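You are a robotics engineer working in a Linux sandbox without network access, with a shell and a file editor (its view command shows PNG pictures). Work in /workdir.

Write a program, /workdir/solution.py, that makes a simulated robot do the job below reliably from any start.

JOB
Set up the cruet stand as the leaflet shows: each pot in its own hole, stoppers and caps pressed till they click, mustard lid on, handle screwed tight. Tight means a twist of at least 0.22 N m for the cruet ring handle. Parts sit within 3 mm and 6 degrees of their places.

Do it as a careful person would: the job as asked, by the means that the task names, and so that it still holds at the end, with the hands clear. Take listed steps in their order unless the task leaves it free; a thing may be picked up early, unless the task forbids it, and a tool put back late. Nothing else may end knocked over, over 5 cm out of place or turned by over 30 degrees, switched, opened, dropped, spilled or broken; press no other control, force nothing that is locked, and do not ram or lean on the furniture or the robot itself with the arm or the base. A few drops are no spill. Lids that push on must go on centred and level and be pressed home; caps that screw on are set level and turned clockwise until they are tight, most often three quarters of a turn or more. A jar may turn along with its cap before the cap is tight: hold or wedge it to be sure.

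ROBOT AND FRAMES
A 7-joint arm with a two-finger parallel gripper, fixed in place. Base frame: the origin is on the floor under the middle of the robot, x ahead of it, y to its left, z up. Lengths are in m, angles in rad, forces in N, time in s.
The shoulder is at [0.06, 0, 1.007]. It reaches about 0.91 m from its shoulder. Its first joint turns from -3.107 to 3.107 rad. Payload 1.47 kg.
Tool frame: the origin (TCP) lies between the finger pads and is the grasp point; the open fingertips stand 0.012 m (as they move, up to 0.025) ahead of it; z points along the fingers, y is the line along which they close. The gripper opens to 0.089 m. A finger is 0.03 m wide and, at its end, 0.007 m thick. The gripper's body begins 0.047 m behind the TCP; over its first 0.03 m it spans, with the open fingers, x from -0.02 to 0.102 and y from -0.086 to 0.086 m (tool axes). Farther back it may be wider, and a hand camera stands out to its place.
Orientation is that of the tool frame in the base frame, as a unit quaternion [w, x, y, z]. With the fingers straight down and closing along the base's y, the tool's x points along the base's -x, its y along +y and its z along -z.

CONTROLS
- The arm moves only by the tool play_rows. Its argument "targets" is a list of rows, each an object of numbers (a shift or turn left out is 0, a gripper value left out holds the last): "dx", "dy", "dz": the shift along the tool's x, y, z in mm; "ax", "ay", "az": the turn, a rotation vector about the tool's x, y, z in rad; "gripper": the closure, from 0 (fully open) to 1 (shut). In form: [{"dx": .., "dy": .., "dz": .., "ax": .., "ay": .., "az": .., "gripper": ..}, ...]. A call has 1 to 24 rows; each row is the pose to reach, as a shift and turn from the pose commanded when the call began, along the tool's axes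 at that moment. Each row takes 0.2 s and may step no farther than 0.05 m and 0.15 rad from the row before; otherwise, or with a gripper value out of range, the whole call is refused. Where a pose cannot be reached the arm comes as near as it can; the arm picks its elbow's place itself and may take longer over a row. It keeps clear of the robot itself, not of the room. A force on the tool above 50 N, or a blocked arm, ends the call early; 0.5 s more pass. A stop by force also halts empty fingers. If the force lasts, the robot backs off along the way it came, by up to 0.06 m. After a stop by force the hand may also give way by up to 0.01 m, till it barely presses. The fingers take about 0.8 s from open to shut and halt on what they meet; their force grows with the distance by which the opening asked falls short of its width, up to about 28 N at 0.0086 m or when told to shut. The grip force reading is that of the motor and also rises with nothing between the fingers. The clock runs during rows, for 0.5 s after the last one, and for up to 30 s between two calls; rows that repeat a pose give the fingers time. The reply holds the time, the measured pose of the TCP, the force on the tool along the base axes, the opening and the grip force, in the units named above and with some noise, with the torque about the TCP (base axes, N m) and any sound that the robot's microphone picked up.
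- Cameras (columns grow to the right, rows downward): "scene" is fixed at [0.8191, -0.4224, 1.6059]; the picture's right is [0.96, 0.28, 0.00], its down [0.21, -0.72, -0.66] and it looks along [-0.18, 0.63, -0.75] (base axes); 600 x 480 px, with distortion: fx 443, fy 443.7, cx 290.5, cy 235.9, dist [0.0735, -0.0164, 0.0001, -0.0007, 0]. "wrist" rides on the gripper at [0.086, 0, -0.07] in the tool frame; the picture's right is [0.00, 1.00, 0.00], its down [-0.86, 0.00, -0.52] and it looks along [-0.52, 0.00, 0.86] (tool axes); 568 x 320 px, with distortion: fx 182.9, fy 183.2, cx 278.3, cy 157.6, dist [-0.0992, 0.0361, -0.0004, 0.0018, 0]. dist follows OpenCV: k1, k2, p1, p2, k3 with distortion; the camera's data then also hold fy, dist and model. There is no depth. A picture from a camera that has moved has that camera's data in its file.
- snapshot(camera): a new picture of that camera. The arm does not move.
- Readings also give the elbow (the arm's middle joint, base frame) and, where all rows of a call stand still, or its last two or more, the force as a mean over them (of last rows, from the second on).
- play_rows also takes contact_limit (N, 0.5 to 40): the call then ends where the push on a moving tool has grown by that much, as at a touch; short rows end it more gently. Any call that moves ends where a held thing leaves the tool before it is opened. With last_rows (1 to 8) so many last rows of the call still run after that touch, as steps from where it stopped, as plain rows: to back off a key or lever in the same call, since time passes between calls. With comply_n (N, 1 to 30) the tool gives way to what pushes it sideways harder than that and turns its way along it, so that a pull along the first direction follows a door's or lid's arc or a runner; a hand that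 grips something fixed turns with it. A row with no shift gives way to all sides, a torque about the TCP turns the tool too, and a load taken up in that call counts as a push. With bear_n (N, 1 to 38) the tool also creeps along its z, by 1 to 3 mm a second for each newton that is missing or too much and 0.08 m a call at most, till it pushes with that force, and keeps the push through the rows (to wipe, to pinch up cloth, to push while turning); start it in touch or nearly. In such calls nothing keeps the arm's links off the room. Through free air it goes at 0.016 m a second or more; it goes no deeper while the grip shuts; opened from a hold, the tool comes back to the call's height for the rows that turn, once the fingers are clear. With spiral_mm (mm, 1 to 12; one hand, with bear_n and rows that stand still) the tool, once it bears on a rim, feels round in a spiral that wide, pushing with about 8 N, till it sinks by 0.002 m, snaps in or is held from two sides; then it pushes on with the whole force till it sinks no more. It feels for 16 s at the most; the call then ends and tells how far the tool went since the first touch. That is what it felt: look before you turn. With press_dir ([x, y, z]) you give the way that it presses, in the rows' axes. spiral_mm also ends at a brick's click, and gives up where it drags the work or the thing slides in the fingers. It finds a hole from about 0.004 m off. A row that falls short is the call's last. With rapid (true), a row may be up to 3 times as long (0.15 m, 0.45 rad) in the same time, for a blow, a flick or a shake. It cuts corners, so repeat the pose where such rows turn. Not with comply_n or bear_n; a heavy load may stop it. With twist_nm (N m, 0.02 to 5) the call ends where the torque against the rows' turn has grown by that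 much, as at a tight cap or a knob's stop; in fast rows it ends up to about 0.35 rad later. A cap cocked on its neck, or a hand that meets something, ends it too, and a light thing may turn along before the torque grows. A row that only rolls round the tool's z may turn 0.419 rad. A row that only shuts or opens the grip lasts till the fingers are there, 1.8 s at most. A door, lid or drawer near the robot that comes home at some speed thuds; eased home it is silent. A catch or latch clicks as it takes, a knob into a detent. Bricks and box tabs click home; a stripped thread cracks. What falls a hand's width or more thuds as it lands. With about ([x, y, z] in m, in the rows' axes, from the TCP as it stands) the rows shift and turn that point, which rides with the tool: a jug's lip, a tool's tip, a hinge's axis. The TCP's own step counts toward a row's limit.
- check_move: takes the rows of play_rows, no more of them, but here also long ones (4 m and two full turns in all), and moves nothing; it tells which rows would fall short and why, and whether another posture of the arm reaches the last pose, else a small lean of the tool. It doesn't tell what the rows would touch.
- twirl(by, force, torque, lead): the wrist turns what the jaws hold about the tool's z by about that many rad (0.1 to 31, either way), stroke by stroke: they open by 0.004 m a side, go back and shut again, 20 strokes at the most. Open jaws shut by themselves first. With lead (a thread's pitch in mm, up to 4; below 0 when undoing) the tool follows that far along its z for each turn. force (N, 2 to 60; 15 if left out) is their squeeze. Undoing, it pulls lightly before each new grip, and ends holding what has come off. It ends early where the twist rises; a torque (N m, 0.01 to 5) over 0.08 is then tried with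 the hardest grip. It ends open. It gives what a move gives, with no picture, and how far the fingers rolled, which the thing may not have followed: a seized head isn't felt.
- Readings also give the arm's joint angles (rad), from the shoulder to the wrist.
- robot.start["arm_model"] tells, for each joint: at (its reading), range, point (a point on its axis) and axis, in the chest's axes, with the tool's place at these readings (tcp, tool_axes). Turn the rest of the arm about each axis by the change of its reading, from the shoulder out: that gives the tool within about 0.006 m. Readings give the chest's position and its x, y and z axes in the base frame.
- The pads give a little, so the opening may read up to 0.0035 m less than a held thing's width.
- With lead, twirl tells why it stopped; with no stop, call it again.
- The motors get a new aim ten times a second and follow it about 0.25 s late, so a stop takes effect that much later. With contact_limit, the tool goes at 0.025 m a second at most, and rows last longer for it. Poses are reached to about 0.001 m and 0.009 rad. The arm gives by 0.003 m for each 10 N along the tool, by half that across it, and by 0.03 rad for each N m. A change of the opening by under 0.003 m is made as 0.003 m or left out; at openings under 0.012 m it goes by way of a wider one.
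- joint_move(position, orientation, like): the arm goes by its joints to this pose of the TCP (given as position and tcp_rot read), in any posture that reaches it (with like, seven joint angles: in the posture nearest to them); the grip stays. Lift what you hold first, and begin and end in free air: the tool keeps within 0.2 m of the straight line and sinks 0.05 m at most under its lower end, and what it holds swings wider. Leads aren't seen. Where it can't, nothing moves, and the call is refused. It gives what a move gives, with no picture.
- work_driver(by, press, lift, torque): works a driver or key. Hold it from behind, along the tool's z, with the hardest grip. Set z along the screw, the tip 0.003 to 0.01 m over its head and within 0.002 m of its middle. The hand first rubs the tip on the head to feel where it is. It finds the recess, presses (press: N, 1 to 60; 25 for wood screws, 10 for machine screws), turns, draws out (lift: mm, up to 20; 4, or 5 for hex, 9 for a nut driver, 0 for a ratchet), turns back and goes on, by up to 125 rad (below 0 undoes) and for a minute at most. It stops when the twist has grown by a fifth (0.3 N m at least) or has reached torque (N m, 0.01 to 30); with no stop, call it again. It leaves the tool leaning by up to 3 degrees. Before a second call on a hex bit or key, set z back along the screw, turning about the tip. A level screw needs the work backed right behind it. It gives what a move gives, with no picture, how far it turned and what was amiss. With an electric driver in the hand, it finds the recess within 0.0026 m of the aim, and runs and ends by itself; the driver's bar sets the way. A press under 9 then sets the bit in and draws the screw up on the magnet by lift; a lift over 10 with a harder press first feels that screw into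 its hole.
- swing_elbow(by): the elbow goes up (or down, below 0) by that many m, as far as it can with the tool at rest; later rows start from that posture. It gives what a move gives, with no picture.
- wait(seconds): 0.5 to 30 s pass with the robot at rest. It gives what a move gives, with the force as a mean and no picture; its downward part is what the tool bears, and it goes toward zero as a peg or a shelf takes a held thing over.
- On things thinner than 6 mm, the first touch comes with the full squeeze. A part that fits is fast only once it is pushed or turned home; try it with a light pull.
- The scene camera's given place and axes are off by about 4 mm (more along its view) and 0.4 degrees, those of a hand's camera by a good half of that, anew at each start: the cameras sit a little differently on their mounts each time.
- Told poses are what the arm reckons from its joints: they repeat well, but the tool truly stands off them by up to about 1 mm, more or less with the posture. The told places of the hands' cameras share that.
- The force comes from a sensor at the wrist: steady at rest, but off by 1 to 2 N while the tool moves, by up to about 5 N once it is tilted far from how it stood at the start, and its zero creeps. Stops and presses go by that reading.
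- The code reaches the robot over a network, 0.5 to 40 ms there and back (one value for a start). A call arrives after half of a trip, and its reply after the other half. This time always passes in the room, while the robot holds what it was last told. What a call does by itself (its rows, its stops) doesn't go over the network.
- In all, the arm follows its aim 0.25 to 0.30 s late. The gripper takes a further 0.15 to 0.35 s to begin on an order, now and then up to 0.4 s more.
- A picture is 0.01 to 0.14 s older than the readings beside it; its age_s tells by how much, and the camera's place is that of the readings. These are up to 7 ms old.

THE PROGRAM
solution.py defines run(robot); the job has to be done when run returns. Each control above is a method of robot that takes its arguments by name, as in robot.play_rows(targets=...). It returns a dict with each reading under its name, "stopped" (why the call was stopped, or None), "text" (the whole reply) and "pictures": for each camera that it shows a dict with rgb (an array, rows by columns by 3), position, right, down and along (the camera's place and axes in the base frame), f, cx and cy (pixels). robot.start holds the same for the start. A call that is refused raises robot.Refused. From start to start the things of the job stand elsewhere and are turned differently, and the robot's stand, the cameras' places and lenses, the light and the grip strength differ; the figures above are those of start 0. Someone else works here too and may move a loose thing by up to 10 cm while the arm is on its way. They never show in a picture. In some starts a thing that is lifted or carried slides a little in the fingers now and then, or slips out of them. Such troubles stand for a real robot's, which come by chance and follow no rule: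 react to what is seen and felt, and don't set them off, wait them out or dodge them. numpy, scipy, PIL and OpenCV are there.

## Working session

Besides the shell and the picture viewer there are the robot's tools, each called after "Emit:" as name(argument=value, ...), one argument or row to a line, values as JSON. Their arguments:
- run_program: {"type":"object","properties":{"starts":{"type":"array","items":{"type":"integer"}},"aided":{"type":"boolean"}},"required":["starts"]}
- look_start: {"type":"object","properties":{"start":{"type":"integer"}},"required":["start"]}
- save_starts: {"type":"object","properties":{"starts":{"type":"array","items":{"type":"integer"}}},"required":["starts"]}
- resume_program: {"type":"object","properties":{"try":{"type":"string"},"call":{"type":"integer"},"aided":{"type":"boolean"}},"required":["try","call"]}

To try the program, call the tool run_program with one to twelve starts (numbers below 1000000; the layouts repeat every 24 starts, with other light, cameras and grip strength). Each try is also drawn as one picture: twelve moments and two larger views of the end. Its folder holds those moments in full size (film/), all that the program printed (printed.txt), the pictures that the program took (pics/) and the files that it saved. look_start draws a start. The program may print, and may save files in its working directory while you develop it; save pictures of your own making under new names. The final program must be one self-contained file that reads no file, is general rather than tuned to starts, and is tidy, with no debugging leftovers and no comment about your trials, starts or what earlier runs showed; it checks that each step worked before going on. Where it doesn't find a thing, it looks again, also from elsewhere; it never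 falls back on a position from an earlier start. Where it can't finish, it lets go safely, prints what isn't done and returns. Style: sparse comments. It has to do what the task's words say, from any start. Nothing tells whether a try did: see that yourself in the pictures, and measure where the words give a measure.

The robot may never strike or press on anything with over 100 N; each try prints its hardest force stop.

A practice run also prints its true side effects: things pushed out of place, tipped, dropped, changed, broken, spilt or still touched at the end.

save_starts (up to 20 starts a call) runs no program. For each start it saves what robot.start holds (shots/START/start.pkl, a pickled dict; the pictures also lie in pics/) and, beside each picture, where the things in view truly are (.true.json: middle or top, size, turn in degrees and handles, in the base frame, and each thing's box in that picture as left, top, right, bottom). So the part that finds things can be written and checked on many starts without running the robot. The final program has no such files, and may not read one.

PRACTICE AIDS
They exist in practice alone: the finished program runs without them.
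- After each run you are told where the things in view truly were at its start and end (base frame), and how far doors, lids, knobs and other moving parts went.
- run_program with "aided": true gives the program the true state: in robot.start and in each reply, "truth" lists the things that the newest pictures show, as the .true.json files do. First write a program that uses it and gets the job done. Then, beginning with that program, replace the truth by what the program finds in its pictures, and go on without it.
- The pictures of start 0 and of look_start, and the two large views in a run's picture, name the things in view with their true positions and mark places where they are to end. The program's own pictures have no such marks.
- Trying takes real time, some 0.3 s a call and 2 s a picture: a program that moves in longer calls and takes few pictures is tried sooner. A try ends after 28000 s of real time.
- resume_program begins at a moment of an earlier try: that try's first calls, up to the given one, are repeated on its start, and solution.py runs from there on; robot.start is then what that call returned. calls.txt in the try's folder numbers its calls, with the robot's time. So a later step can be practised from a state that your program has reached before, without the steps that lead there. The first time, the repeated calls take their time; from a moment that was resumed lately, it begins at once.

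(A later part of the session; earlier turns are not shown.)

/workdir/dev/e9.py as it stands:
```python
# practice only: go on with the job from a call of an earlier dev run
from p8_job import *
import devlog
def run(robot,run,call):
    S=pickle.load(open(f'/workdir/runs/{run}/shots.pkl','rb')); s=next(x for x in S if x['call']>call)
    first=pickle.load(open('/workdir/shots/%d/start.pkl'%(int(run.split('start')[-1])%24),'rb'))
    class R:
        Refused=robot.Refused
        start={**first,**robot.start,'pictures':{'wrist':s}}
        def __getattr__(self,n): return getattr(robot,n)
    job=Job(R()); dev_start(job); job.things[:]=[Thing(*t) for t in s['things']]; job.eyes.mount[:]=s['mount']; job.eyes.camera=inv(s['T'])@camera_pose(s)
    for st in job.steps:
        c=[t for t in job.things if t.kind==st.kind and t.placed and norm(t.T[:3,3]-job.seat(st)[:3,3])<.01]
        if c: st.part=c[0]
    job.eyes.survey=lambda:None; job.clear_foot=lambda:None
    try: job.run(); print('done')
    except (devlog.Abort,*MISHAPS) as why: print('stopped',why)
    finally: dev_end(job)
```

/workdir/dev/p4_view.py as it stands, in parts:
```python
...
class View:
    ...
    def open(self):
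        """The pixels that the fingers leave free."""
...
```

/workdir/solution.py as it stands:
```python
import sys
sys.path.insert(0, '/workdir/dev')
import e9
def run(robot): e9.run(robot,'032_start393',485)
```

```bash
cd /workdir/dev; cat p6_eyes.py
```

```text
from p5_fit import *  # DEV


# ---------------------------------------------------------------- keeping track of the things

PARTS = ('sleeve', 'mustard', 'pepper', 'salt', 'lid', 'cap', 'cap', 'vinegar', 'oil', 'stopper', 'stopper', 'handle')
# Stations of a sweep over the table: bearing from the shoulder, reach, the camera's heading against the bearing, tilt.
SWEEP = ((85, 0.53, -90, -10), (55, 0.53, -90, -10), (25, 0.53, -90, -10), (-20, 0.53, 90, -10), (10, 0.53, 90, -10),
         (40, 0.53, 90, -10), (40, 0.5, -20, 15), (0, 0.5, 20, 15))
FIELD = (np.array([0.42, 0.25]), 0.7)  # middle and half width of the square in which things are looked for


class Eyes:
    """Keeps the things' poses up to date from the wrist camera."""

    def __init__(self, arm):
        self.arm, self.things, self.segment, self.mount = arm, arm.things, Segmenter(), np.eye(4)
        self.camera = inv(arm.T) @ camera_pose(arm.robot.start['pictures']['wrist'])
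        self.doubted = np.zeros(3)  # where a thing last seemed to be missing

    def others(self, thing):
        return [other for other in self.things if other is not thing and other is not self.arm.held]

    def named(self, kind):
        return [thing for thing in self.things if thing.kind == kind]

    @property
    def stand(self):
        """The part of the stand that is best seen."""
        return next(thing for kind in ('gallery', 'foot') for thing in self.named(kind) if thing.placed)

    def look(self):
        picture, held = self.arm.robot.snapshot(camera='wrist')['pictures']['wrist'], self.arm.held
        tool = camera_pose(picture) @ inv(self.camera)
        view = View(picture, self.segment(picture['rgb'][:ROWS]), tool, self.arm.width, self.mount)
        if held:
            self.check_hold(view)
            view.carried = [Thing(held.kind, tool @ self.arm.hold)]
        log_view(self, picture, view)  # DEV
        return view

    def glance(self, point, distance, earlier=(), about=None):
        """Looks at the point from a free place, and from another side than the earlier views did."""
        yaw, tilt, right, down, far = grid(np.arange(16) * 22.5 * DEG, np.array([-20, 0, 20, 40]) * DEG,
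                                           [-0.45, 0, 0.45], [-0.6, -0.45] if self.arm.held else [-0.3, -0.05],
                                           [1, 1.25, 1.6])
        R, ray = tool_rot(yaw, tilt), unit(np.c_[right, down, np.ones_like(far)])
        T = frame(R, point - (R @ apply(self.camera, ray * distance * far[:, None])[..., None])[..., 0])
        back = unit((T @ self.camera)[:, :3, 3] - point)
        cost = 2.5 * (far - 1) + 0.6 * np.abs(right) + 0.4 * np.abs(tilt) + np.abs(angle_between(back, UP) - 0.6)
        cost += 2 * hidden(point, back, distance * far, self.others(about))
        for view in earlier:
            cost += 4 * short_of(angle_between(back, view.T[:3, 3] - point), 50 * DEG) ** 2
            cost += 0.3 * R[:, :, 0] @ view.tool[:3, 0]
        q, reached = self.arm.chain.postures(T)
        cost += 0.35 * np.abs(q - self.arm.q)[:, :6].max(1) + 0.08 * np.abs(q - self.arm.q)[:, 6]
        cost[~reached | (self.arm.gaps(q, self.arm.body())[0] < 0.025)] = np.inf
        for i in np.argsort(cost)[:8]:
            if np.isfinite(cost[i]) and self.arm.route(q[i]):
                self.arm.travel(T[i], q[i])
                return self.look()
        raise Trouble('there is no place to look from')

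    def glances(self, point, distance, count, about=None):
        views = []
        for _ in range(count):
            views.append(self.glance(point, distance, views, about))
        return views

    def open_wide(self):
        """Gets the empty fingers out of the camera's sight."""
        arm = self.arm
        if not arm.held and arm.width < OPEN - 0.005 and arm.gaps(arm.q[None], hand_balls(OPEN))[0] > 0.01:
            arm.grip(OPEN)

    def sweep(self, turn=0.0):
        views = []
        self.open_wide()
        for bearing, reach, facing, tilt in SWEEP:
            bearing = (bearing + turn) * DEG
            place = self.arm.chain.shoulder * [1, 1, 0] + reach * level(bearing) + UP * (TABLE + 0.38)
            self.arm.travel(frame(tool_rot(bearing + facing * DEG, tilt * DEG), place))
            views.append(self.look())
        return views

    def survey(self):
        """Finds everything, and how the camera really sits on the hand."""
        self.arm.floor = TABLE + KINDS['leaflet'].height
        self.arm.nudge(UP * max(0.0, TABLE + 0.35 - self.arm.T[2, 3]))
        views = []
        for turn in (0, 12, -12):
            views += self.sweep(turn)
            found = self.take_stock(views)
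            if {'foot', 'leaflet', 'gallery'} <= {thing.kind for thing in found}:
                break
        else:
            raise Trouble('the foot, the gallery and the leaflet are not all to be found')
        self.things[:], self.arm.floor = found, TABLE
        log_things(self, 'survey')  # DEV
        foot = self.named('foot')[0]
        foot.placed = True
        views += self.examine(foot, 4)
        shown = {thing: [view for view in views if presence(view, thing, self.others(thing))[1] > 0.5]
                 for thing in self.things if thing.label in ('foot', 'gallery', 'board')}
        for scales in ((6, 4, 3, 2), (2, 1.5, 1.2, 1.2)):
            fit([Edges(thing, shown[thing], self.others(thing), leeway_of(thing.kind)) for thing in shown if shown[thing]],
                scales, self.mount)
        log('mount', self.mount[:3, 3] / MM, rotvec(self.mount[:3, :3]) / MM)  # DEV
        for thing in self.things:
            if thing.kind == 'leaflet':
                slide_to_cover(thing, views, self.others(thing))
            elif thing not in shown:
                refine(thing, views, self.others(thing), most=60)
        log_things(self, 'calibrated')  # DEV

    def take_stock(self, views):
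        def add(kind, votes):
            found.extend(thing for thing, agreement in self.find(kind, votes, found)[:1] if agreement > 0.25)

        found, low = [], Votes(views, *FIELD, 0.12)
        add('foot', low)
        add('leaflet', Votes(views, *FIELD, 0.27))
        add('gallery', low)
        boards = [[identify(kind, T, views, found)[:2] for kind in BOARDS] for T in low.spots('rack', 2)]
        if len(boards) == 2:
            pairs = (boards[0][0], boards[1][1]), (boards[0][1], boards[1][0])
            found.extend(board for board, _ in max(pairs, key=lambda pair: pair[0][1] + pair[1][1]))
        for kind in PARTS:
            add(kind, low)
        return found

    @staticmethod
    def find(kind, votes, others, lift=None):
        """What may be of that kind in the votes' views, besides the others, and how well it fits; the best first."""
        spots = votes.spots(kind, 2 + 2 * (kind in PARTS), 0.016 * (kind == 'gallery') if lift is None else lift)
        twins = [other.middle for other in others if other.kind == kind]
        found = [identify(kind, T, votes.views, others)[:2] for T in spots]
        log('  find', kind, [(np.round(t.middle, 3), round(float(a), 2)) for t, a in found])  # DEV
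        return [(thing, agreement) for thing, agreement in sorted(found, key=lambda pair: -pair[1])
                if all(norm(thing.middle - twin) > 1.7 * KINDS[kind].radius for twin in twins)]

    def around(self, point, distance):
        top = np.r_[point[:2], floor_under(point + UP * 0.07, self.things) + 0.015]
        return Votes(self.glances(top, distance, 3), point, distance, 0.17)

    def search(self, kind, point, others, lift=None):
        """Looks for a thing round the point, then all over the table; what is doubtful gets a closer look."""
        self.open_wide()
        for turn in (None, 6, -15):
            votes = self.around(point, 0.27) if turn is None else Votes(self.sweep(turn), *FIELD, 0.17)
            for thing, agreement in self.find(kind, votes, others, lift)[:2]:
                if 0.03 < agreement < 0.5:
                    closer = self.find(kind, self.around(thing.middle, 0.125 + KINDS[kind].bound), others, lift)
                    thing, agreement = closer[0] if closer else (thing, 0)
                if agreement > 0.35:
                    return thing
        raise Trouble(f'the {kind} is nowhere to be seen')

    def seek(self, thing):
        """Finds a thing again that is not where it was."""
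        log('SEEK', thing.kind)  # DEV
        if thing is not self.stand:
            thing.T, thing.lost = self.search(thing.kind, thing.middle, self.others(thing)).T, False
            return
        loose = [other for other in self.others(thing) if not other.placed]
        T = self.search(thing.kind, thing.middle, loose, thing.T[2, 3] - TABLE).T
        turns = T @ turn_z(np.array([0, np.pi]))
        T = turns[(turns[:, :3, 0] @ thing.T[:3, 0]).argmax()] if thing.kind == 'gallery' else T
        self.move_stand(frame(rot(UP * heading(T[:3, 0])), [*T[:2, 3], thing.T[2, 3]]))

    def move_stand(self, T):
        change = T @ inv(self.stand.T)
        for thing in self.things:
            if thing.placed:
                thing.T = change @ thing.T

    def follow_stand(self, views):
        """Fits the stand anew; gives how far it has moved, which is infinite if it is not there."""
        stand, others = self.stand, self.others(self.stand)
        still = refine(Thing(stand.kind, stand.T), views, others, STILL)
        free = refine(Thing(stand.kind, stand.T), views, others, FLAT, (8, 5, 3, 2, 1.5, 1.2, 1.2))
        agreement = Patch(free, views[-1:], others).agreement
        now = free if agreement(free) > agreement(still) + 0.04 else still
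        shift = norm(now.skin(20) - stand.skin(20)).max()
        log('  stand %s %.2f %.2f shift %.1f' % (stand.kind, agreement(still), agreement(free), shift / MM), log_error(now))  # DEV
        if agreement(now) < 0.6:
            return np.inf
        self.move_stand(now.T)
        return shift

    def examine_stand(self, count=2):
        for _ in range(5):
            views = self.glances(self.stand.middle, 0.24, count, self.stand)
            shift = self.follow_stand(views)
            if shift < 5 * MM:
                return views
            if shift == np.inf:
                self.seek(self.stand)
        raise Trouble('the stand cannot be made out')

    def gallery_turn(self, views):
        """Fits the foot and the gallery each by itself; gives how far the gallery is turned on the post."""
        pair = self.named('foot')[0], self.stand
        foot, gallery = (refine(Thing(thing.kind, thing.T), views, self.others(thing), FLAT, (5, 3, 2, 1.5, 1.2, 1.2)).T
                         for thing in pair)
        turn = heading((inv(foot) @ gallery)[:3, 0])
        if abs(turn) > 5 * DEG or norm((foot - gallery)[:2, 3]) > 4 * MM:
            raise Trouble('the gallery and the foot do not seem to fit together')
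        pair[0].T, pair[1].T = foot, gallery
        return turn

    def examine(self, thing, count=2, seat=None):
        """Fixes a thing's pose from close by, and gives the views; looks for it if it is not there."""
        views, tried, missed, bound = [], [], 0, KINDS[thing.kind].bound
        for lost in [other for other in self.things if other.lost]:
            self.recover(lost, lost is thing)
        for _ in range(count + 9):
            view = self.glance(thing.middle, 0.125 + bound, tried[-4:], thing)
            tried.append(view)
            if presence(view, thing, self.others(thing))[1] < (0.6 if bound > 0.1 else 0.2):
                missed += 1
                if missed % 2 == 0:
                    self.seek(thing)
                    views = []
                continue
            views.append(view)
            if len(views) < 2:
                continue
            found, agreement, lead = identify(thing.kind, thing.T, views, self.others(thing), seat)
            shared, either = Patch(found, views, self.others(thing)).overlaps(found).T
            each, thing.T = shared / (either + 3), found.T
            log('  examine %s %.2f lead %.2f' % (thing.kind, agreement, lead), each.round(2), log_error(thing))  # DEV
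            if each.min() < 0.6 * each.max() or agreement < 0.45:
                del views[each.argmin()]
            elif len(views) >= count and (lead > 0.04 or len(views) >= 4):
                return views
        raise Trouble(f'the {thing.kind} cannot be made out')

    def notice(self, views, subject):
        """Updates the neighbours from the views; tells whether all of them are still there."""
        gone = []
        for thing in self.others(subject):
            if thing.label in ('board', 'leaflet') or thing.placed and thing is not self.stand:
                continue
            near = [view for view in views if norm(thing.middle - view.T[:3, 3]) < 0.38]
            seen = [(view, *presence(view, thing, self.others(thing))) for view in near]
            seen = [(view, share) for view, visible, share in seen if visible > (0.25 if thing.placed else 0.7)]
            if seen and max(share for _, share in seen) < (0.5 if thing.placed else 0.12):
                gone.append(thing)
            elif len(seen) > 1 and thing.kind in PARTS and norm(thing.middle - subject.middle) < 0.16:
                found, agreement, _ = identify(thing.kind, thing.T, [view for view, _ in seen], self.others(thing))
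                if agreement > 0.5:
                    thing.T = found.T
        for thing in gone:
            self.recover(thing, thing.placed)
        return not gone

    def recover(self, thing, needed):
        try:
            self.seek(thing)
        except Trouble:
            if needed:
                raise
            self.things.remove(thing)  # it is looked for again when its turn comes

    def confirm(self, thing, views):
        """Looks once more before the fingers go round the thing."""
        view, others = self.look(), self.others(thing)
        if presence(view, thing, others)[0] < 0.4:
            return
        now = refine(Thing(thing.kind, thing.T), [view], others, LEVEL * [1, 1, 1, 1, 1, 0.01], (8, 5, 3, 2, 1.5))
        before, after = map(Patch(now, [view], others).agreement, (thing, now))
        log('  confirm %.2f %.2f shift %.1f' % (before, after, norm(now.middle - thing.middle) / MM))  # DEV
        if max(before, after) < 0.35 or norm(now.middle - thing.middle) > 6 * MM and after > before + 0.15:
            if norm(thing.middle - self.doubted) < 3 * MM:  # closer looks have since found it there again
                return
            self.doubted = thing.middle
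            raise Trouble(f'the {thing.kind} is not where it was')
        refine(thing, views + [view], others, LEVEL if abs(thing.axis[2]) > 0.9999 else FREE)
        log('  confirmed', log_error(thing))  # DEV

    def check_hold(self, view):
        """Corrects the pose of the held part in the fingers, where it may have slid down."""
        arm, (_, closing, ahead) = self.arm, view.tool[:3, :3].T
        down = unit(closing * closing[2] - UP + 1e-3 * ahead)
        axes, taken = np.c_[np.cross(closing, down), closing, down], Thing(arm.held.kind, view.tool @ arm.taken)
        firm = refine(Thing(taken.kind, taken.T), [view], [], np.array([3e-4, 1e-4, 3e-4, 0.002, 0.01, 0.002]), axes=axes)
        slid = refine(Thing(taken.kind, taken.T), [view], [], np.array([1e-4, 1e-4, 0.004, 0.002, 0.004, 0.002]),
                      (10, 6, 4, 3, 2, 1.5), axes=axes)
        agreement = Patch(firm, [view], [], 45).agreement
        log_hold(self, view, firm, slid, (agreement(firm), agreement(slid)))  # DEV
        if 3 * MM < norm(slid.middle - taken.middle) < 0.012 and agreement(slid) > max(agreement(taken) + 0.03, 0.65):
            arm.hold = arm.taken = inv(view.tool) @ slid.T
        elif norm(firm.middle - taken.middle) < 2 * MM and agreement(firm) > 0.65:
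            arm.hold = inv(view.tool) @ firm.T
        arm.held.T = arm.T @ arm.hold
```

```bash
cd /workdir/dev; cat p7_plan.py
```

```text
from p6_eyes import *  # DEV


# ---------------------------------------------------------------- choosing grips

QUARTERS = (0, 90, 180, 270)
# Where a part may be gripped: half its width there, the heights from and to (mm), and the turns about its axis.
BANDS = {
    'sleeve': [(14, 0, 28, (0,))], 'mustard': [(20, 3, 54, (0,))], 'cap': [(17, 0, 13, (0,))],
    'salt': [(16.5, 2, 56, (0,))], 'pepper': [(16.5, 2, 56, (0,))],
    'oil': [(23.5, 3, 68, (0,))], 'vinegar': [(23.5, 3, 68, (0,))],
    'lid': [(7.8, 19, 25, (0,)), (20, 6, 9, (0,))], 'stopper': [(11.8, 11, 23.5, (0,))],
    'handle': [(5.8, 32, 70, (70, 90, 110, 250, 270, 290)), (4, 108, 123, (0, 180))],
    'gallery': [(13, 6, 30, QUARTERS)], 'foot': [(6, 22, 77, QUARTERS)],
}
# The tilts at which a part can be let go on the table, besides upright.
RESTS = {'gallery': (), 'cap': (), 'handle': (97,), 'lid': (125, 90), 'stopper': (90, 105)}
TURNS = turn_z(np.arange(24) * 15 * DEG)
HOVER = 0.06
GAP = 1.5 * MM


@dataclass
class Grips:
    holds: np.ndarray  # the part's pose in the tool frame
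    cost: np.ndarray
    width: float


@dataclass
class Way:
    """How the hand gets to a part, or away from it."""
    T: np.ndarray
    hold: np.ndarray
    width: float
    opening: float
    away: np.ndarray
    q: np.ndarray

    @property
    def pose(self):
        return self.T @ self.hold


def own_gap(kind, holds, balls):
    return KINDS[kind].shape(apply(inv(holds), balls[:, :3])) - balls[:, 3]


@cache
def grips_on(kind, band):
    """Grips with the part's axis between the pads, at any lean and place on them."""
    half, low, high = np.multiply(band[:3], MM)
    tip, inset = tip_depth(2 * half), min(0.008, (high - low) / 2)
    lean, turn, height, x, depth = grid(np.arange(-170, 181, 10) * DEG, np.multiply(band[3], DEG),
                                        np.linspace(low + inset, high - inset, 1 + int((high - low) / 0.018)),
                                        np.arange(-12, 13, 6) * MM, np.array([2.5, 4.5, 7, 10, 13, 18]) * MM)
    R = rot(np.outer(np.pi - lean, [0, 1, 0])) @ rot(np.outer(turn, UP))
    holds = frame(R, np.c_[x, 0 * x, tip - depth] - R[:, :, 2] * height[:, None])
    heights = np.linspace(low, high, 30)
    line = apply(holds, np.outer(heights, UP))
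    inside = np.minimum(0.015 - np.abs(line[..., 0]), 0.019 - np.abs(line[..., 2] - tip + 0.019))
    touching = inside > MM
    chord = touching.mean(1) * (high - low)
    lever = np.abs(touching @ heights / np.maximum(touching.sum(1), 1) - KINDS[kind].height / 2)
    cost = 1.5 * short_of(chord, min(high - low, 0.026)) + 4 * short_of(inside.max(1), 0.012) ** 2 + lever / 0.06
    hand = hand_balls(2 * half)
    gaps = own_gap(kind, holds, hand)
    good = (chord > min(0.45 * (high - low), 0.01)) & (gaps > np.where(hand[:, 3] > 0, GAP, -0.4 * MM)).all(1)
    return Grips(holds[good], cost[good], 2 * half)


def alike(kind, T):
    """The poses in which the part looks the same."""
    poses = T @ TURNS if kind in TURNED else T[None]
    return np.concatenate([poses, about_middle(kind, poses, FLIP)]) if kind == 'sleeve' else poses


class Stance:
    """The ways to have the hand on a part in one of some poses; each is checked only when it comes into question."""

    def __init__(self, arm, part, grips, poses, rise=0.05, care=1.0, gap=GAP):
        self.chain, self.kind, self.grips, self.poses, self.rise, self.gap = arm.chain, part.kind, grips, poses, rise, gap
        others = [thing for thing in arm.things if thing is not part]
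        self.fixed = [thing for thing in others if thing.label in ('board', 'foot', 'gallery')]
        self.loose = [thing for thing in others if thing not in self.fixed]
        T = poses[None, :, :3].astype(np.float32) @ inv(grips.holds)[:, None].astype(np.float32)
        tilt, stretch = angle_between(T[..., 2], -UP), norm(T[..., 3] - 0.272 * T[..., 2] - self.chain.shoulder)
        hand = hand_balls(grips.width + 0.009)
        hand = hand[(hand[:, 3] > 0.015) | (hand[:, 2] == hand[:, 2].max())].astype(np.float32)
        possible = (tilt < 100 * DEG) & (stretch < 0.725)
        up = T[possible][:, 2]
        possible[possible] = up[:, 3] + (up[:, :3] @ hand[:, :3].T - hand[:, 3]).min(1) > TABLE + gap
        cost = care * (tilt / (50 * DEG)) ** 2 + 0.5 * np.maximum(-T[..., 2, 0], 0) + 8 * np.maximum(stretch - 0.66, 0)
        self.cost = np.where(possible, cost + 0.6, np.inf)
        self.unchecked, self.ways = possible, {}

    def tightness(self, T, balls, shifts):
        """A cost for how closely the balls pass things when the tool is shifted so."""
        balls = moved(T, balls)[:, None] + as_balls(shifts)[..., None, :]
        fixed = clearance(balls, self.fixed, 0.006).min(1)
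        loose = clearance(balls, self.loose, 0.012, 0).min(1)
        return np.where(np.minimum(fixed, loose) > self.gap, short_of(fixed, 0.005) + 3 * short_of(loose, 0.012) ** 2, np.inf)

    def check(self, rows, cols):
        expected, width = self.cost[rows, cols] - 0.6, self.grips.width
        self.unchecked[rows, cols], self.cost[rows, cols] = False, np.inf
        holds = self.grips.holds[rows]
        T = self.poses[cols] @ inv(holds)
        ok = np.isfinite(self.tightness(T, hand_balls(width + 0.009), np.zeros((1, 3))))
        if not ok.any():
            return
        q, reached = self.chain.postures(T[ok])
        reached &= self.chain.inverse(shifted(T[ok], UP * self.rise), q, 6)[1]
        reached &= clearance(self.chain.balls(q)[0], self.fixed + self.loose) > 0.01
        ok[ok] = reached
        if not ok.any():
            return
        rows, cols, expected, holds, T, q = rows[ok], cols[ok], expected[ok], holds[ok], T[ok], q[reached]
        carrying = self.tightness(T, hand_balls(width), np.outer(np.linspace(0, self.rise, 6), UP))
        closing, need = T[:, :3, 1], np.minimum(own_gap(self.kind, holds, hand_balls(width)).min(1) + 3 * MM, GAP)
        for away in (unit(UP - closing * closing[:, 2:]), -T[:, :3, 2]):
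            shifts = away[:, None] * np.array([0, 0.15, 0.35, 0.65, 1])[:, None] * HOVER
            reached = self.chain.inverse(shifted(T, away * HOVER), q, 6)[1]
            for opening in (min(width + 0.02, OPEN), width + 0.009):
                hand = hand_balls(opening)
                gap = own_gap(self.kind, inv(shifted(T[:, None], shifts)) @ self.poses[cols, None], hand).min((1, 2))
                cost = expected + np.maximum(carrying, self.tightness(T, hand, shifts)) + short_of(gap, 0.008)
                for i in np.flatnonzero(reached & (gap > need) & (cost < self.cost[rows, cols] - 1e-3)):
                    self.cost[rows[i], cols[i]] = cost[i]
                    self.ways[rows[i], cols[i]] = Way(T[i], holds[i], width, opening, away[i], q[i])


def cheapest(*stances, most=np.inf):
    """The cost of the best grip that serves all the stances, and its way for each; no ways if there is none."""
    while True:
        total = stances[0].grips.cost + sum(stance.cost.min(1) for stance in stances)
        row = total.argmin()
        if not total[row] < most:
            return np.inf, []
        unsure = [stance for stance in stances if stance.unchecked[row, stance.cost[row].argmin()]]
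        if not unsure:
            return total[row], [stance.ways[row, stance.cost[row].argmin()] for stance in stances]
        stance = unsure[0]
        rows, cols = np.nonzero(stance.unchecked & (total < most)[:, None])
        first = np.argsort(total[rows] + stance.cost[rows, cols] - stance.cost.min(1)[rows])[:80]
        stance.check(rows[first], cols[first])


class Ground:
    """A map of the heights on the table, which is known to reach as far as the points on it."""
    CELL, SIZE = 0.01, 300

    def __init__(self, things, points):
        self.height, within = np.full((self.SIZE,) * 2, TABLE), np.zeros((self.SIZE,) * 2, np.uint8)
        skins = np.vstack([apply(thing.T, KINDS[thing.kind].skin) for thing in things])
        np.maximum.at(self.height, self.cells(skins), skins[:, 2])
        cv2.fillConvexPoly(within, cv2.convexHull(np.transpose(self.cells(np.vstack([skins, points]))[::-1])), 1)
        flat = ndimage.maximum_filter(self.height, 3) - ndimage.minimum_filter(self.height, 3) < 0.003
        self.inland, self.room, self.even = (ndimage.distance_transform_edt(mask) * self.CELL
                                             for mask in (within, self.height < TABLE + 0.011, flat))

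    def cells(self, points):
        return tuple(np.moveaxis((points[..., :2] / self.CELL + self.SIZE / 2).astype(np.int32), -1, 0))

    def spots(self, part, shoulder):
        """Places for the part, the best first."""
        bound, half = KINDS[part.kind].bound, KINDS[part.kind].corners[:, :2].max(0).min()
        points = np.dstack([*(np.indices(self.height.shape) + 0.5 - self.SIZE / 2) * self.CELL, self.height])
        score = np.minimum(self.room - bound, 0.08) + np.minimum(self.inland, 0.07) + 2 * np.minimum(self.even - bound, 0)
        reach = norm((points - shoulder)[..., :2])
        score -= 0.25 * np.abs(reach - 0.52) + np.maximum(reach - 0.68, 0) + 0.05 * norm(points - part.middle)
        score[(self.even < half) | (self.room < half + 0.02) | (self.inland < 0.03)] = -np.inf
        for _ in range(6):
            if np.isfinite(score.max()):
                spot = points[np.unravel_index(score.argmax(), score.shape)]
                score[norm(points - spot) < 0.05] = -np.inf
                yield spot

    def bears(self, kind, poses):
        under = self.cells(apply(poses, Thing(kind, np.eye(4)).skin(200)))
        return ((self.even[under] > 0) & (self.room[under] > 0.015) & (self.inland[under] > 0)).all(1)


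def rests(kind, spot, shoulder, tilts=None):
    """For each way that the part can rest on the spot, the poses that amount to it."""
    inward = heading(shoulder - spot)
    for tilt in (0, *RESTS.get(kind, (90,))) if tilts is None else tilts:
        for turn in (0,) if tilt in (0, 180) else (0, 60, -60, 120, -120, 180):
            R = rot(UP * (inward + (turn + 90) * DEG)) @ rot([tilt * DEG, 0, 0])
            origin = -R[:, 2] * KINDS[kind].height / 2 * [1, 1, 0] - UP * (KINDS[kind].skin @ R[2]).min()
            T = frame(R, spot + origin)
            if tilt in (0, 180):
                yield T @ TURNS
            else:
                yield T @ turn_z(np.array([0, np.pi])) if kind == 'handle' else alike(kind, T)


def props(boards, ground, shoulder):
    """Poses of a cap on its side with its top on a board's edge; on a flat place it would roll onto its top."""
    along, side = grid(np.arange(-0.1, 0.11, 0.04), np.arange(4))
    places = np.c_[np.array(BOARD_HALF)[side % 2] * MM + 0.016, along, np.full(len(side), 0.0215)]
    poses = np.concatenate([board.T @ turn_z(side * 90 * DEG) @ frame(rot([0, -90 * DEG, 0]), places) for board in boards])
    cells = ground.cells(poses[:, :3, 3])
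    score = np.minimum(ground.room[cells], 0.09) + np.minimum(ground.inland[cells], 0.05)
    score -= 0.25 * np.abs(norm((poses[:, :3, 3] - shoulder)[:, :2]) - 0.52)
    free = np.flatnonzero((ground.room[cells] > 0.04) & (ground.inland[cells] > 0.015))
    return [T @ TURNS for T in poses[free[np.argsort(-score[free])]]]


class Planner:
    """Finds how to take a part to its seat: at once, or by way of a spot where it is taken anew."""

    def __init__(self, arm):
        self.arm, self.visited = arm, np.zeros((0, 3))

    def stances(self, part, poses, *demands):
        return [Stance(self.arm, part, grips_on(part.kind, band), poses, *demands) for band in BANDS[part.kind]]

    @staticmethod
    def leg(picks, places, most):
        options = [(cheapest(*pair, most=most - 2 * i), 2 * i) for i, pair in enumerate(zip(picks, places))]
        return min(((cost + extra, ways) for (cost, ways), extra in options), key=lambda option: option[0])

    def ground(self, without):
        return Ground([thing for thing in self.arm.things if thing not in without], self.visited)

    def rests(self, part, tilts=None):
        ground, shoulder = self.ground([part]), self.arm.chain.shoulder
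        boards = [thing for thing in self.arm.things if thing.kind in BOARDS]
        if part.kind == 'cap' and part.axis[2] < -0.5 and boards and not tilts:
            yield props(boards, ground, shoulder)
        for spot in ground.spots(part, shoulder):
            options = (poses[ground.bears(part.kind, poses)] for poses in rests(part.kind, spot, shoulder, tilts))
            yield [poses for poses in options if len(poses)]

    def plan(self, part, seats, rise, care):
        """The way to pick the part and the poses to take it to, if there is any."""
        self.visited = np.vstack([self.visited, part.skin(50)])
        picks, places = self.stances(part, alike(part.kind, part.T)), self.stances(part, seats, rise, care, 2 * GAP)
        cost, ways = self.leg(picks, places, 14)
        best = (cost, ways[0], seats) if ways else (20, None, None)
        aside = None
        for rank, options in enumerate(self.rests(part) if cost > 6 else ()):
            for drop, poses in itertools.product((0, 5 * MM), options):
                detour = 1 + rank + drop / 0.002
                first, ways = self.leg(picks, self.stances(part, shifted(poses, UP * drop)), best[0] - 2 - detour)
                if ways:
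                    aside = aside or (ways[0], poses)
                    again = self.stances(part, alike(part.kind, shifted(ways[1].pose, -UP * drop)))
                    total = first + detour + self.leg(again, places, best[0] - first - detour)[0]
                    best = (total, ways[0], poses) if total < best[0] else best
            if best[0] < 10 + 3 * rank:
                break
        log('  plan %s direct %.1f best %.1f' % (part.kind, cost, best[0]), 'staged' if best[2] is not seats else '')  # DEV
        return best[1:] if best[1] else aside or self.aside(part)

    def aside(self, part):
        """The same to get the part to any free spot; none if it cannot be gripped."""
        picks = self.stances(part, alike(part.kind, part.T))
        for options in itertools.chain(self.rests(part), self.rests(part, (180,))):
            for poses in options:
                ways = self.leg(picks, self.stances(part, poses), 14)[1]
                if ways:
                    return ways[0], poses
        return None

    def placing(self, poses, drops, rise=0.05, care=1.0):
        """The way to put the held part in one of the poses, or to let it go just over them, if there is one."""
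        grips = Grips(self.arm.hold[None], np.zeros(1), self.arm.width + MM)
        for drop in drops:
            ways = cheapest(Stance(self.arm, self.arm.held, grips, shifted(poses, UP * drop), rise, care, GAP / 2))[1]
            if ways:
                return ways[0]
        return None
```

```bash
cd /workdir/dev; cat p8_job.py
```

```text
from p7_plan import *  # DEV


# ---------------------------------------------------------------- the job

@dataclass
class Step:
    kind: str
    host: str
    seat: tuple  # in mm on the host
    entry: float  # how far above the seat the part may first touch
    press: float = 0.0  # how far above the seat it may stay till it is pressed or screwed down
    part: Thing = None
    looks: int = 2  # how many of the looks on the way down show the stand well
    tight: bool = False  # it would go no farther
    fast: bool = False  # it has clicked in, or run down its thread

    def __str__(self):
        return f'the {self.kind} on the {self.host}'

    def done(self):
        return self.part is not None and self.part.placed


def leaflet_steps():
    def pots(*kinds):
        return [Step(kind, 'gallery', (*SEATS[kind][:2], -28), 0.034) for kind in kinds]

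    return [Step('sleeve', 'foot', (0, 0, 22), 0.076), Step('gallery', 'foot', (0, 0, 50), 0.048),
            *pots('mustard', 'pepper', 'salt'), Step('lid', 'mustard', (0, 0, 47), 0.007, 0.002),
            *[Step('cap', host, (0, 0, 56), 0.008, 0.006) for host in ('pepper', 'salt')], *pots('vinegar', 'oil'),
            *[Step('stopper', host, (0, 0, 103), 0.011, 0.004) for host in ('vinegar', 'oil')],
            Step('handle', 'gallery', (0, 0, 30), 0.018, 0.008)]


MISHAPS = (Trouble, ValueError, IndexError, cv2.error)  # the others come of pictures that show too little to fit
PUSH = {'lid': 15, 'cap': 30, 'stopper': 30}  # N, with the part still in the fingers
TIGHT = 0.42  # N m, well above what is asked and well below what the thread bears
FARTHEST = 0.678  # from the shoulder, where the hand can still stand upright over the ring


def fingertip_grips(kind):
    """Poses with the shut fingertips just over the part's top."""
    lean = np.arange(-30, 31, 10) * DEG
    R = rot(np.outer(np.pi - lean, [0, 1, 0]))
    touch = np.c_[-0.015 * np.sign(lean), 0 * lean, np.full(len(lean), tip_depth(0))]
    return Grips(frame(R, touch - R[:, :, 2] * (KINDS[kind].height + 0.006)), np.abs(lean), 0.0)


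class Job:
    def __init__(self, robot):
        self.things, self.steps = [], leaflet_steps()
        self.arm = Arm(robot, self.things)
        self.eyes, self.planner = Eyes(self.arm), Planner(self.arm)
        self.origin = None  # where the held part was taken from

    def run(self):
        self.persist(self.eyes.survey, 3)
        self.clear_foot()
        for _ in range(4):
            try:
                for step in self.left():
                    log('=========', step)  # DEV
                    if step.kind == 'handle':
                        with contextlib.suppress(*MISHAPS):
                            self.persist(self.square_gallery, 2)
                    self.persist(lambda: self.complete(step), 5)
                why = Trouble('the parts do not stay on the stand')
            except MISHAPS as trouble:
                why = trouble
            self.persist(self.inspect, 3)
            if not self.left():
                return self.withdraw()
        raise why

    def left(self):
        return [step for step in self.steps if not step.done()]

    def inspect(self):
        """Looks the whole stand over; a part that is missing has to be put on again."""
        views = self.eyes.examine_stand(3)
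        for step in filter(Step.done, self.steps):
            seen = [presence(view, step.part, self.eyes.others(step.part)) for view in views]
            log('  inspect', step.kind, np.round(seen, 2).tolist())  # DEV
            if max((share for visible, share in seen if visible > 0.3), default=1) < 0.25:
                step.part.placed = step.tight = step.fast = False

    def persist(self, action, attempts):
        for left in reversed(range(attempts)):
            try:
                return action()
            except MISHAPS as trouble:
                log('TROUBLE', trouble, log_trace(trouble))  # DEV
                self.get_clear()
                if not left:
                    raise

    def get_clear(self):
        """Lets go of whatever is not being carried, and lifts the hand."""
        with contextlib.suppress(Trouble):
            if not self.arm.held and self.arm.squeezing:
                self.arm.grip(self.arm.width + 0.012)
            if self.arm.T[2, 3] < TABLE + 0.25:
                self.arm.nudge(UP * 0.05, contact_limit=15)

    def withdraw(self):
        if self.arm.held:
            self.set_down()
        if self.things:
            self.eyes.glance(self.eyes.stand.middle, 0.42)

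    def host(self, step):
        return self.eyes.named(step.host)[0]

    def seat(self, step):
        return self.host(step).T @ frame(p=np.multiply(step.seat, MM))

    def seats(self, step):
        return self.seat(step)[None] if step.kind == 'gallery' else self.seat(step) @ TURNS

    def choose(self, step):
        loose = [thing for thing in self.eyes.named(step.kind) if not thing.placed]
        if not loose:
            loose = [self.eyes.search(step.kind, self.eyes.stand.middle, self.things)]
            self.things += loose
        return loose[0]

    def complete(self, step):
        """Works on the step till a look shows that it is done."""
        part = step.part = step.part if step.part in self.things else self.choose(step)
        for _ in range(7):
            if self.arm.held:
                self.set_down()
            self.bring_in_reach()
            views = self.eyes.examine(part, seat=self.seat(step)[:3, 3])
            if not self.eyes.notice(views, part):
                continue
            if norm(part.T[:3, 3] - self.seat(step)[:3, 3]) < 0.03 and self.eyes.follow_stand(views) > 5 * MM:
                self.eyes.examine_stand()
                continue
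            off, tilt = self.misfit(step)
            log('  off seat', off / MM, 'tilt %.0f' % (tilt / DEG), step.tight, step.fast)  # DEV
            if step.fast and norm(off) < 0.015:  # what was heard and felt is surer than what is seen
                part.T, off, tilt = shifted(part.T, -off), 0 * off, 0.0
            if (step.tight or step.fast or not step.press) and norm(off * [0.7, 0.7, 1]) < 3 * MM and tilt < 6 * DEG:
                part.T, part.placed = standing(part, 1, self.seat(step)[2, 3]).T, True
                return
            if step.press and norm(off[:2]) < 4 * MM and off[2] < step.press + 3 * MM and tilt < 15 * DEG:
                (self.screw if part.kind == 'handle' else self.press)(step)
            elif self.in_the_way(step):
                self.move_aside(self.in_the_way(step)[0])
            else:
                self.move(step, views)
        raise Trouble(f'{step} does not stay in place')

    def misfit(self, step):
        """How far the part's middle is from its place, and how much the part leans."""
        part = step.part
        off, tilt = part.middle - Thing(part.kind, self.seat(step)).middle, angle_between(part.axis, UP)
        if part.kind == 'sleeve':
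            tilt = min(tilt, np.pi - tilt)
        elif part.kind == 'stopper' and tilt < 40 * DEG:  # its head hardly shows a lean, and the neck allows none
            tilt = 0.0
        return off, tilt

    def loose(self, step):
        return [thing for thing in self.things if thing.kind in PARTS and not thing.placed and thing is not step.part]

    def in_the_way(self, step):
        path = np.vstack([Thing(step.kind, shifted(self.seat(step), UP * height)).skin(600)
                          for height in np.linspace(0, step.entry + 0.02, 6)])
        return [thing for thing in self.loose(step) if thing.distance(path).min() < 3 * MM]

    def clear_foot(self):
        """Takes away what leans on the foot, before the gallery covers it."""
        for thing in self.loose(self.steps[0]):
            if self.eyes.stand.distance(thing.skin(300)).min() < 6 * MM:
                with contextlib.suppress(*MISHAPS):
                    self.persist(lambda: self.move_aside(thing), 2)

    def move_aside(self, thing):
        if self.arm.held:
            self.set_down()
        views = self.eyes.examine(thing)
        plan = self.planner.aside(thing)
        if not plan and self.make_room(thing):
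            views = self.eyes.examine(thing)
            plan = self.planner.aside(thing)
        if not plan:
            raise Trouble(f'the {thing.kind} cannot be gripped where it is')
        self.pick(thing, plan[0], views)
        self.set_down(plan[1])

    def move(self, step, views):
        part, seats = step.part, self.seats(step)
        step.looks, step.tight, step.fast = 2, False, False
        plan = self.planner.plan(part, seats, step.entry + 0.04, 2 if step.press else 1)
        if not plan:
            near = [thing for thing in self.loose(step) if thing.distance(part.middle) < 0.07]
            return self.move_aside(min(near, key=lambda thing: thing.distance(part.middle), default=part))
        self.pick(part, plan[0], views)
        if plan[1] is seats:
            self.insert(step)
        else:
            self.set_down(plan[1])

    def hover(self, way):
        arm = self.arm
        if way.opening < arm.width:
            arm.grip(way.opening)
        T = shifted(way.T, way.away * HOVER)
        arm.travel(T, arm.chain.inverse(T[None], way.q)[0][0])
        if way.opening > arm.width + 2 * MM:
            arm.grip(way.opening)

    def grasp(self, part, way, views):
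        arm, before = self.arm, part.T
        log_way('grasp', way)  # DEV
        self.hover(way)
        self.eyes.confirm(part, views)
        part.T = part.T @ inv(before) @ way.pose
        T = part.T @ inv(way.hold)
        try:
            arm.line(shifted(T, way.away * 0.6 * HOVER))
            arm.line(shifted(T, way.away * 2 * MM), 0.005, contact_limit=5)
            if norm((arm.T - T)[:3, 3]) > 5 * MM:
                raise Trouble(f'the hand met something at the {part.kind}')
            arm.reach(T, contact_limit=5)
            arm.grip(0)
            if abs(arm.width + MM - way.width) > 3.5 * MM:
                raise Trouble(f'the fingers missed the {part.kind}')
        except Trouble:
            arm.grip(way.opening)
            arm.line(shifted(T, way.away * HOVER))
            raise

    def pick(self, part, way, views):
        arm = self.arm
        self.grasp(part, way, views)
        hold = inv(arm.T) @ part.T
        hold[:3, :3] = swing(hold[:3, 2], hold[:3, 2] * [1, 0, 1]) @ hold[:3, :3]
        hold[1, 3] = 0
        if part.kind == 'gallery':
            hold[:3, :3] = swing(way.hold[:3, 2], hold[:3, 2]) @ way.hold[:3, :3]
        arm.held, arm.hold, arm.taken, self.origin = part, hold, hold, arm.T @ hold
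        log_held(self.eyes)  # DEV
        arm.nudge(UP * 0.05, step=0.012)
        self.eyes.look()

    def carry(self, way, rise):
        T = shifted(way.T, UP * rise)
        self.arm.travel(T, self.arm.chain.inverse(T[None], way.q)[0][0])

    def release(self, way):
        arm = self.arm
        arm.held = None
        arm.grip(way.opening)
        arm.nudge(way.away * HOVER, step=0.012)
        if arm.gaps(arm.q[None], arm.body())[0] < 0.015:
            arm.nudge(UP * 0.045, contact_limit=10)

    def set_down(self, poses=None):
        """Puts the held part on the table, in one of the poses if it can be."""
        arm, part = self.arm, self.arm.held
        spots = [*self.planner.rests(part), *self.planner.rests(part, (180,))]
        options = [] if poses is None else [(poses, np.array([0, 2, 4, 6, 9]) * MM)]
        options += [(poses, [drop * MM]) for drop in (0, 3, 7, 15) for spot in spots for poses in spot]
        options.append((self.origin[None], np.array([0, 3, 7, 15]) * MM))
        way = next(filter(None, itertools.starmap(self.planner.placing, options)), None)
        if not way:
            raise Trouble(f'there is no place to put the {part.kind} down')
        log_way('set down', way)  # DEV
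        self.carry(way, 0.05)
        arm.reach(shifted(way.T, UP * 0.012), 2 * MM)
        arm.line(shifted(way.T, -UP * MM), 0.002, contact_limit=3)
        self.release(way)

    def aim(self, step, way, views):
        """The tool's pose with the part in its seat, by a new look at both; none if they are not as planned."""
        views.append(self.eyes.look())
        host, before = self.host(step), self.eyes.stand.skin(20)
        if len(views) <= step.looks and self.eyes.follow_stand(views) > 5 * MM:
            self.arm.nudge(UP * 0.04)
            self.eyes.examine_stand()
            if norm(self.eyes.stand.skin(20) - before).max() < 4 * MM:
                step.looks = len(views) - 1
            return None
        if host.kind in TURNED and len(views) == 1:  # from lower down the held part hides it
            was = host.T  # DEV
            refine(host, views, self.eyes.others(host), SNUG)
            log('  host moved', (host.T - was)[:3, 3] / MM, log_error(host))  # DEV
        seat = self.seat(step)
        T = (seat if step.kind == 'gallery' else frame(way.pose[:3, :3], seat[:3, 3])) @ inv(self.arm.hold)
        change = norm((T - way.T)[:3, 3] * [1, 1, 0.5]) + 0.05 * norm(rotvec((inv(way.T) @ T)[:3, :3]))
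        return T if change < 5 * MM else None

    def insert(self, step):
        arm = self.arm
        for _ in range(5):
            way = self.planner.placing(self.seats(step), (0, 2.5 * MM), step.entry + 0.04, 2 if step.press else 1)
            if not way:
                break
            log_way('insert', way)  # DEV
            self.carry(way, step.entry + 0.04)
            views = []
            for above in (0.008, 0.003):
                T = self.aim(step, way, views)
                if T is None:
                    break
                arm.reach(shifted(T, UP * (step.entry + above)), 0.5 * MM, contact_limit=6)
            else:
                if self.lower(step, T):
                    return self.release(way)
                arm.line(shifted(T, UP * (step.entry + 0.04)), 0.01)
        raise Trouble(f'{step} does not go in')

    def lower(self, step, T):
        """Lowers the held part into its seat, feeling for the way if it stops short."""
        arm = self.arm
        log_held(self.eyes)  # DEV
        zero, clicks = arm.force, arm.clicks
        for force, feel in ((5, 0), (10, 0), (5, 4), (5, 6)):
            if feel:
                if norm((arm.T - T)[:2, 3]) > MM:
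                    arm.nudge(UP * 2 * MM)
                    arm.line(shifted(T, UP * (left + MM)), contact_limit=3)
                arm.call('play_rows', targets=[{}] * 3, bear_n=8, spiral_mm=feel, press_dir=(-UP @ arm.T[:3, :3]).tolist())
            arm.ease(zero)
            arm.nudge(UP * (T[2, 3] - arm.T[2, 3] - 2 * MM), step=0.003, contact_limit=force, comply_n=2.5)
            left = arm.T[2, 3] - T[2, 3]
            log('  lowered', force, feel, 'left', (arm.T - T)[:3, 3] / MM, arm.force - zero)  # DEV
            if left < (step.press + 1.5 * MM if step.press else 6 * MM):
                break
        else:
            return False
        if step.kind in PUSH and arm.clicks == clicks:
            arm.push(PUSH[step.kind], zero, max(left, 0) + 3 * MM)
        step.fast = step.kind in PUSH and arm.clicks > clicks
        step.tight = step.kind == 'lid' and arm.T[2, 3] < T[2, 3] + 1.5 * MM
        arm.ease(zero)
        return True

    def press(self, step):
        """Presses the part home with the shut fingertips."""
        arm, part = self.arm, step.part
        top = standing(part, 1, part.middle[2] - KINDS[part.kind].height / 2)
        ways = cheapest(Stance(arm, part, fingertip_grips(part.kind), top.T @ TURNS, 0.02))[1]
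        if not ways:
            raise Trouble(f'{step} cannot be reached to press it')
        log_way('press', ways[0])  # DEV
        arm.grip(0)
        self.carry(ways[0], 0.03)
        self.eyes.confirm(part, [])
        arm.reach(ways[0].T)
        zero, clicks = arm.force, arm.clicks
        arm.nudge(-UP * 0.012, step=0.002, contact_limit=4)
        step.tight = arm.clicks > clicks or arm.push(36, zero, step.press + 3 * MM) > 30
        step.fast = arm.clicks > clicks
        arm.ease(zero)
        arm.nudge(UP * 0.04)

    def square_gallery(self):
        """Turns the gallery to the middle of its play on the post, which brings the pots over their pads."""
        gallery = self.eyes.stand
        for _ in range(3):
            views = self.eyes.examine_stand()
            turn = self.eyes.gallery_turn(views)
            ways = cheapest(self.planner.stances(gallery, gallery.T[None], 0.01)[0])[1]
            log('  gallery turn %.1f' % (turn / DEG), len(ways))  # DEV
            if abs(turn) < 0.7 * DEG or not ways:
                return
            self.grasp(gallery, ways[0], views)
            square = gallery.T @ turn_z(-turn)
            self.arm.reach(square @ inv(gallery.T) @ self.arm.T, contact_limit=10)
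            gallery.T = square
            self.release(ways[0])

    def screw(self, step):
        """Turns the ring, half a turn at a time, till it is tight."""
        arm, handle = self.arm, step.part
        T = frame(tool_rot(heading(handle.T[:3, 0])), handle.at(0.11))
        (q,), _ = arm.chain.postures(T[None])
        windows = np.array([0, -0.6, 0.6, -1.2, 1.2])[:, None] + np.linspace(-np.pi / 2, np.pi / 2, 13)
        postures = np.c_[np.tile(q[:6], (windows.size, 1)), windows.ravel()]
        links, tools = arm.chain.balls(postures)
        gaps = clearance(np.concatenate([moved(tools, hand_balls(0.075)), links], 1), self.eyes.others(handle), 0.015)
        first, *_, last = windows[gaps.reshape(windows.shape).min(1).argmax()]
        q[6] = first + (q[6] - first) % np.pi
        T = arm.chain.forward(q[None])[0][0]
        self.grasp(handle, Way(T, inv(T) @ handle.T, 2 * RING_WIRE, 0.04, UP, q), [])
        zero, turned, gently, firm = arm.twist(), 0.0, 0, 0
        while firm < 2 and turned < 14 * np.pi:
            if arm.q[6] > last + (0.4 if gently else -0.1):
                arm.grip(0.075)
                arm.roll(-np.pi, 0.39)
                arm.grip(0)
            before = arm.q[6]
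            if gently:
                arm.roll(0.04, 0.02)
                twist = arm.twist() - zero
                firm, gently = firm + (twist > TIGHT), gently - (twist < 0.12)
                log('  twist %.2f' % twist)  # DEV
            elif arm.roll(last - before, 0.2, twist_nm=0.15)['stopped']:
                gently = 8
            turned += arm.q[6] - before
        log('  turned %.2f' % (turned / 2 / np.pi))  # DEV
        step.tight = firm >= 2
        step.fast = step.tight and turned > 5 * np.pi
        arm.grip(0.04)
        arm.nudge(UP * 0.05)

    def bring_in_reach(self):
        """Slides the stand nearer if the ring could not be turned where it stands."""
        def distance(shifts):
            return norm((self.eyes.stand.middle + shifts - self.arm.chain.shoulder)[..., :2])

        if distance(0) > FARTHEST:
            self.slide_stand(lambda shifts: distance(shifts) < FARTHEST - 0.008)

    def make_room(self, thing):
        """Slides the stand away from a thing that lies too close beside it."""
        def gap(shifts):
            return foot.distance(thing.skin(100) - shifts[:, None]).min(1)

        foot = self.eyes.named('foot')[0]
        beside = foot.distance(np.r_[thing.middle[:2], TABLE + 0.01]) > 0 and gap(np.zeros((1, 3)))[0] < 0.045
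        return beside and self.slide_stand(lambda shifts: gap(shifts) > 0.05)

    def slide_stand(self, serves):
        """Slides the stand by a short, free shift that serves the purpose; tells whether there was one."""
        arm, views = self.arm, self.eyes.examine_stand()
        stand, mounted = self.eyes.stand, [thing for thing in self.things if thing.placed]
        length, bearing = grid(np.arange(0.005, 0.13, 0.005), np.arange(24) * 15 * DEG)
        shifts, ground, skin = length[:, None] * level(bearing), self.planner.ground([]), self.eyes.named('foot')[0].skin(1500)
        shifts = shifts[serves(shifts) & (ground.inland[ground.cells(skin + shifts[:, None])].min(1) > 0)][:60]
        if not len(shifts):
            return False
        path = skin + shifts[:, None, None] * np.array([0.4, 0.7, 1])[:, None, None]
        gaps = clearance(as_balls(path), [thing for thing in self.things if not thing.placed], 0.006, 0).min(1)
        for grip in [stand] + [thing for thing in mounted if thing.kind in SEATS] if gaps.max() > MM else ():
            for way in cheapest(self.planner.stances(grip, alike(grip.kind, grip.T), 0.01)[0])[1]:
                self.grasp(grip, way, views)
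                before = arm.T
                arm.nudge(shifts[gaps.argmax()], step=0.005, contact_limit=25)
                self.eyes.move_stand(shifted(stand.T, (arm.T - before)[:3, 3] * [1, 1, 0]))
                self.release(way)
                self.eyes.examine_stand()
                return True
        return False


def run(robot):
    job = Job(robot)
    dev_start(job)  # DEV
    try:
        job.run()
        print('The cruet stand is set up.')
    except MISHAPS as trouble:
        with contextlib.suppress(*MISHAPS):
            job.withdraw()
        print(f'Stopped because {trouble}. Not done: {", ".join(map(str, job.left())) or "the last check"}.')
    finally:  # DEV
        dev_end(job)  # DEV
```

```bash
cd /workdir/dev; cat build.py; python3 build.py ../nets/n10.pkl; ls -la ../solution.py; awk 'length>120 {print NR": "length}' ../solution.py | head -40; grep -n "log\|DEV\|dev_" ../solution.py | grep -v "^[0-9]*:[^ ]\{100,\}" | cut -c1-120 | head; python3 -m pyflakes ../solution.py 2>&1 | head
```

```text
# build.py NET [OUT] : one self-contained file
import sys,re,io,glob,base64,pickle,numpy as np
src=[]
for f in sorted(glob.glob('/workdir/dev/p[1-8]_*.py')):
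    lines=[l for l in open(f).read().split('\n') if not l.rstrip().endswith('# DEV')]
    src.append('\n'.join(lines).strip('\n'))
text='\n\n\n'.join(src)
old=text[text.index("    def __init__(self, weights=None):"):text.index("    def __call__(self, rgb):")]
text=text.replace(old,'''    def __init__(self):
        stored = np.load(io.BytesIO(base64.b85decode(WEIGHTS.replace('\\n', ''))))
        self.weights = [(stored[f'w{i}'] * stored[f's{i}'], stored[f'b{i}']) for i in range(len(stored) // 3)]

''')
A={}
for i,(w,b) in enumerate(pickle.load(open(sys.argv[1],'rb'))):
    s=(np.abs(w).reshape(-1,w.shape[-1]).max(0)/127+1e-12).astype('f'); A[f'w{i}']=np.round(w/s).astype(np.int8); A[f's{i}']=s; A[f'b{i}']=b.astype('f')
buf=io.BytesIO(); np.savez_compressed(buf,**A); b=base64.b85encode(buf.getvalue()).decode()
text+="\n\n\n# ---------------------------------------------------------------- the segmenter's weights\n\nWEIGHTS = '''\n"+'\n'.join(b[i:i+120] for i in range(0,len(b),120))+"\n'''\n"
out=sys.argv[2] if len(sys.argv)>2 else '/workdir/solution.py'
open(out,'w').write(text); print(out,len(text),'bytes',text.count('\n'),'lines')
assert 'DEV' not in text.split("WEIGHTS = '''")[0] and not re.search(r'\blog\w*\(',text.split("WEIGHTS = '''")[0])
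/workdir/solution.py 570970 bytes 5910 lines
-rw-r--r-- 1 agent agent 570970 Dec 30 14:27 ../solution.py
239: 131
715: 129
745: 122
768: 129
863: 124
1068: 123
1241: 122
1330: 122
1350: 126
1417: 122
1450: 123
1836: 123
1938: 127
python3.13: No module named pyflakes
```

```bash
cd /workdir/dev; for n in 239 715 745 768 863 1068 1241 1330 1350 1417 1450 1836 1938; do sed -n "${n}p" ../solution.py; done
cat > unused.py <<'E'
import ast,collections,re
src=open('/workdir/solution.py').read().split("WEIGHTS = '''")[0]
tree=ast.parse(src)
words=collections.Counter(re.findall(r'[A-Za-z_]\w*',src))
for n in ast.walk(tree):
    if isinstance(n,(ast.FunctionDef,ast.ClassDef)) and words[n.name]<2 and not n.name.startswith('__'): print('unused def',n.name)
    if isinstance(n,ast.FunctionDef):
        st=collections.Counter(); ld=collections.Counter()
        for m in ast.walk(n):
            if isinstance(m,ast.Name): (st if isinstance(m.ctx,ast.Store) else ld)[m.id]+=1
            if isinstance(m,ast.arg): st[m.arg]+=1
        for k in st:
            if not ld[k] and k not in('_','self'): print('unused local',n.name,k)
    if isinstance(n,ast.Attribute) and isinstance(n.ctx,ast.Store) and words[n.attr]<2: print('unused attr',n.attr)
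for n in tree.body:
    if isinstance(n,(ast.Assign,)):
        for m in ast.walk(n):
            if isinstance(m,ast.Name) and isinstance(m.ctx,ast.Store) and words[m.id]<2: print('unused global',m.id)
    if isinstance(n,(ast.Import,ast.ImportFrom)):
        for a in n.names:
            if words[(a.asname or a.name)]<2: print('unused import',a.name)
E
python3 unused.py
```

```text
    rails=Kind(rails_shape, 0.02, 0.195, [(-85, -85, 17, 5, 1)] + [(x, y, 15, 4, 1) for x in (-28, 28) for y in range(4, 120, 8)]),
    return (rays @ to > 0) & (norm(np.cross(rays, to)) < KINDS[thing.kind].bound + margin) | (norm(to) < KINDS[thing.kind].bound)
        self.own, self.weight, self.index, self.mark = found[:, :3], found[:, 3], found[:, 4].astype(int), found[:, 5] > 0
        return np.r_[(self.thing.middle - anchor.middle) @ self.axes, rotvec((self.thing.T @ inv(anchor.T))[:3, :3]) @ self.axes]
            score = np.dstack([sum(padded[min(k, nz - 1), i:i + nx, j:j + ny] for i, j, k in c) for c in cells]) / len(skin)
            fit([Edges(thing, shown[thing], self.others(thing), leeway_of(thing.kind)) for thing in shown if shown[thing]],
        firm = refine(Thing(taken.kind, taken.T), [view], [], np.array([3e-4, 1e-4, 3e-4, 0.002, 0.01, 0.002]), axes=axes)
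        self.chain, self.kind, self.grips, self.poses, self.rise, self.gap = arm.chain, part.kind, grips, poses, rise, gap
        return np.where(np.minimum(fixed, loose) > self.gap, short_of(fixed, 0.005) + 3 * short_of(loose, 0.012) ** 2, np.inf)
        score = np.minimum(self.room - bound, 0.08) + np.minimum(self.inland, 0.07) + 2 * np.minimum(self.even - bound, 0)
    poses = np.concatenate([board.T @ turn_z(side * 90 * DEG) @ frame(rot([0, -90 * DEG, 0]), places) for board in boards])
                arm.call('play_rows', targets=[{}] * 3, bear_n=8, spiral_mm=feel, press_dir=(-UP @ arm.T[:3, :3]).tolist())
        shifts, ground, skin = length[:, None] * level(bearing), self.planner.ground([]), self.eyes.named('foot')[0].skin(1500)
unused local overlaps total
```

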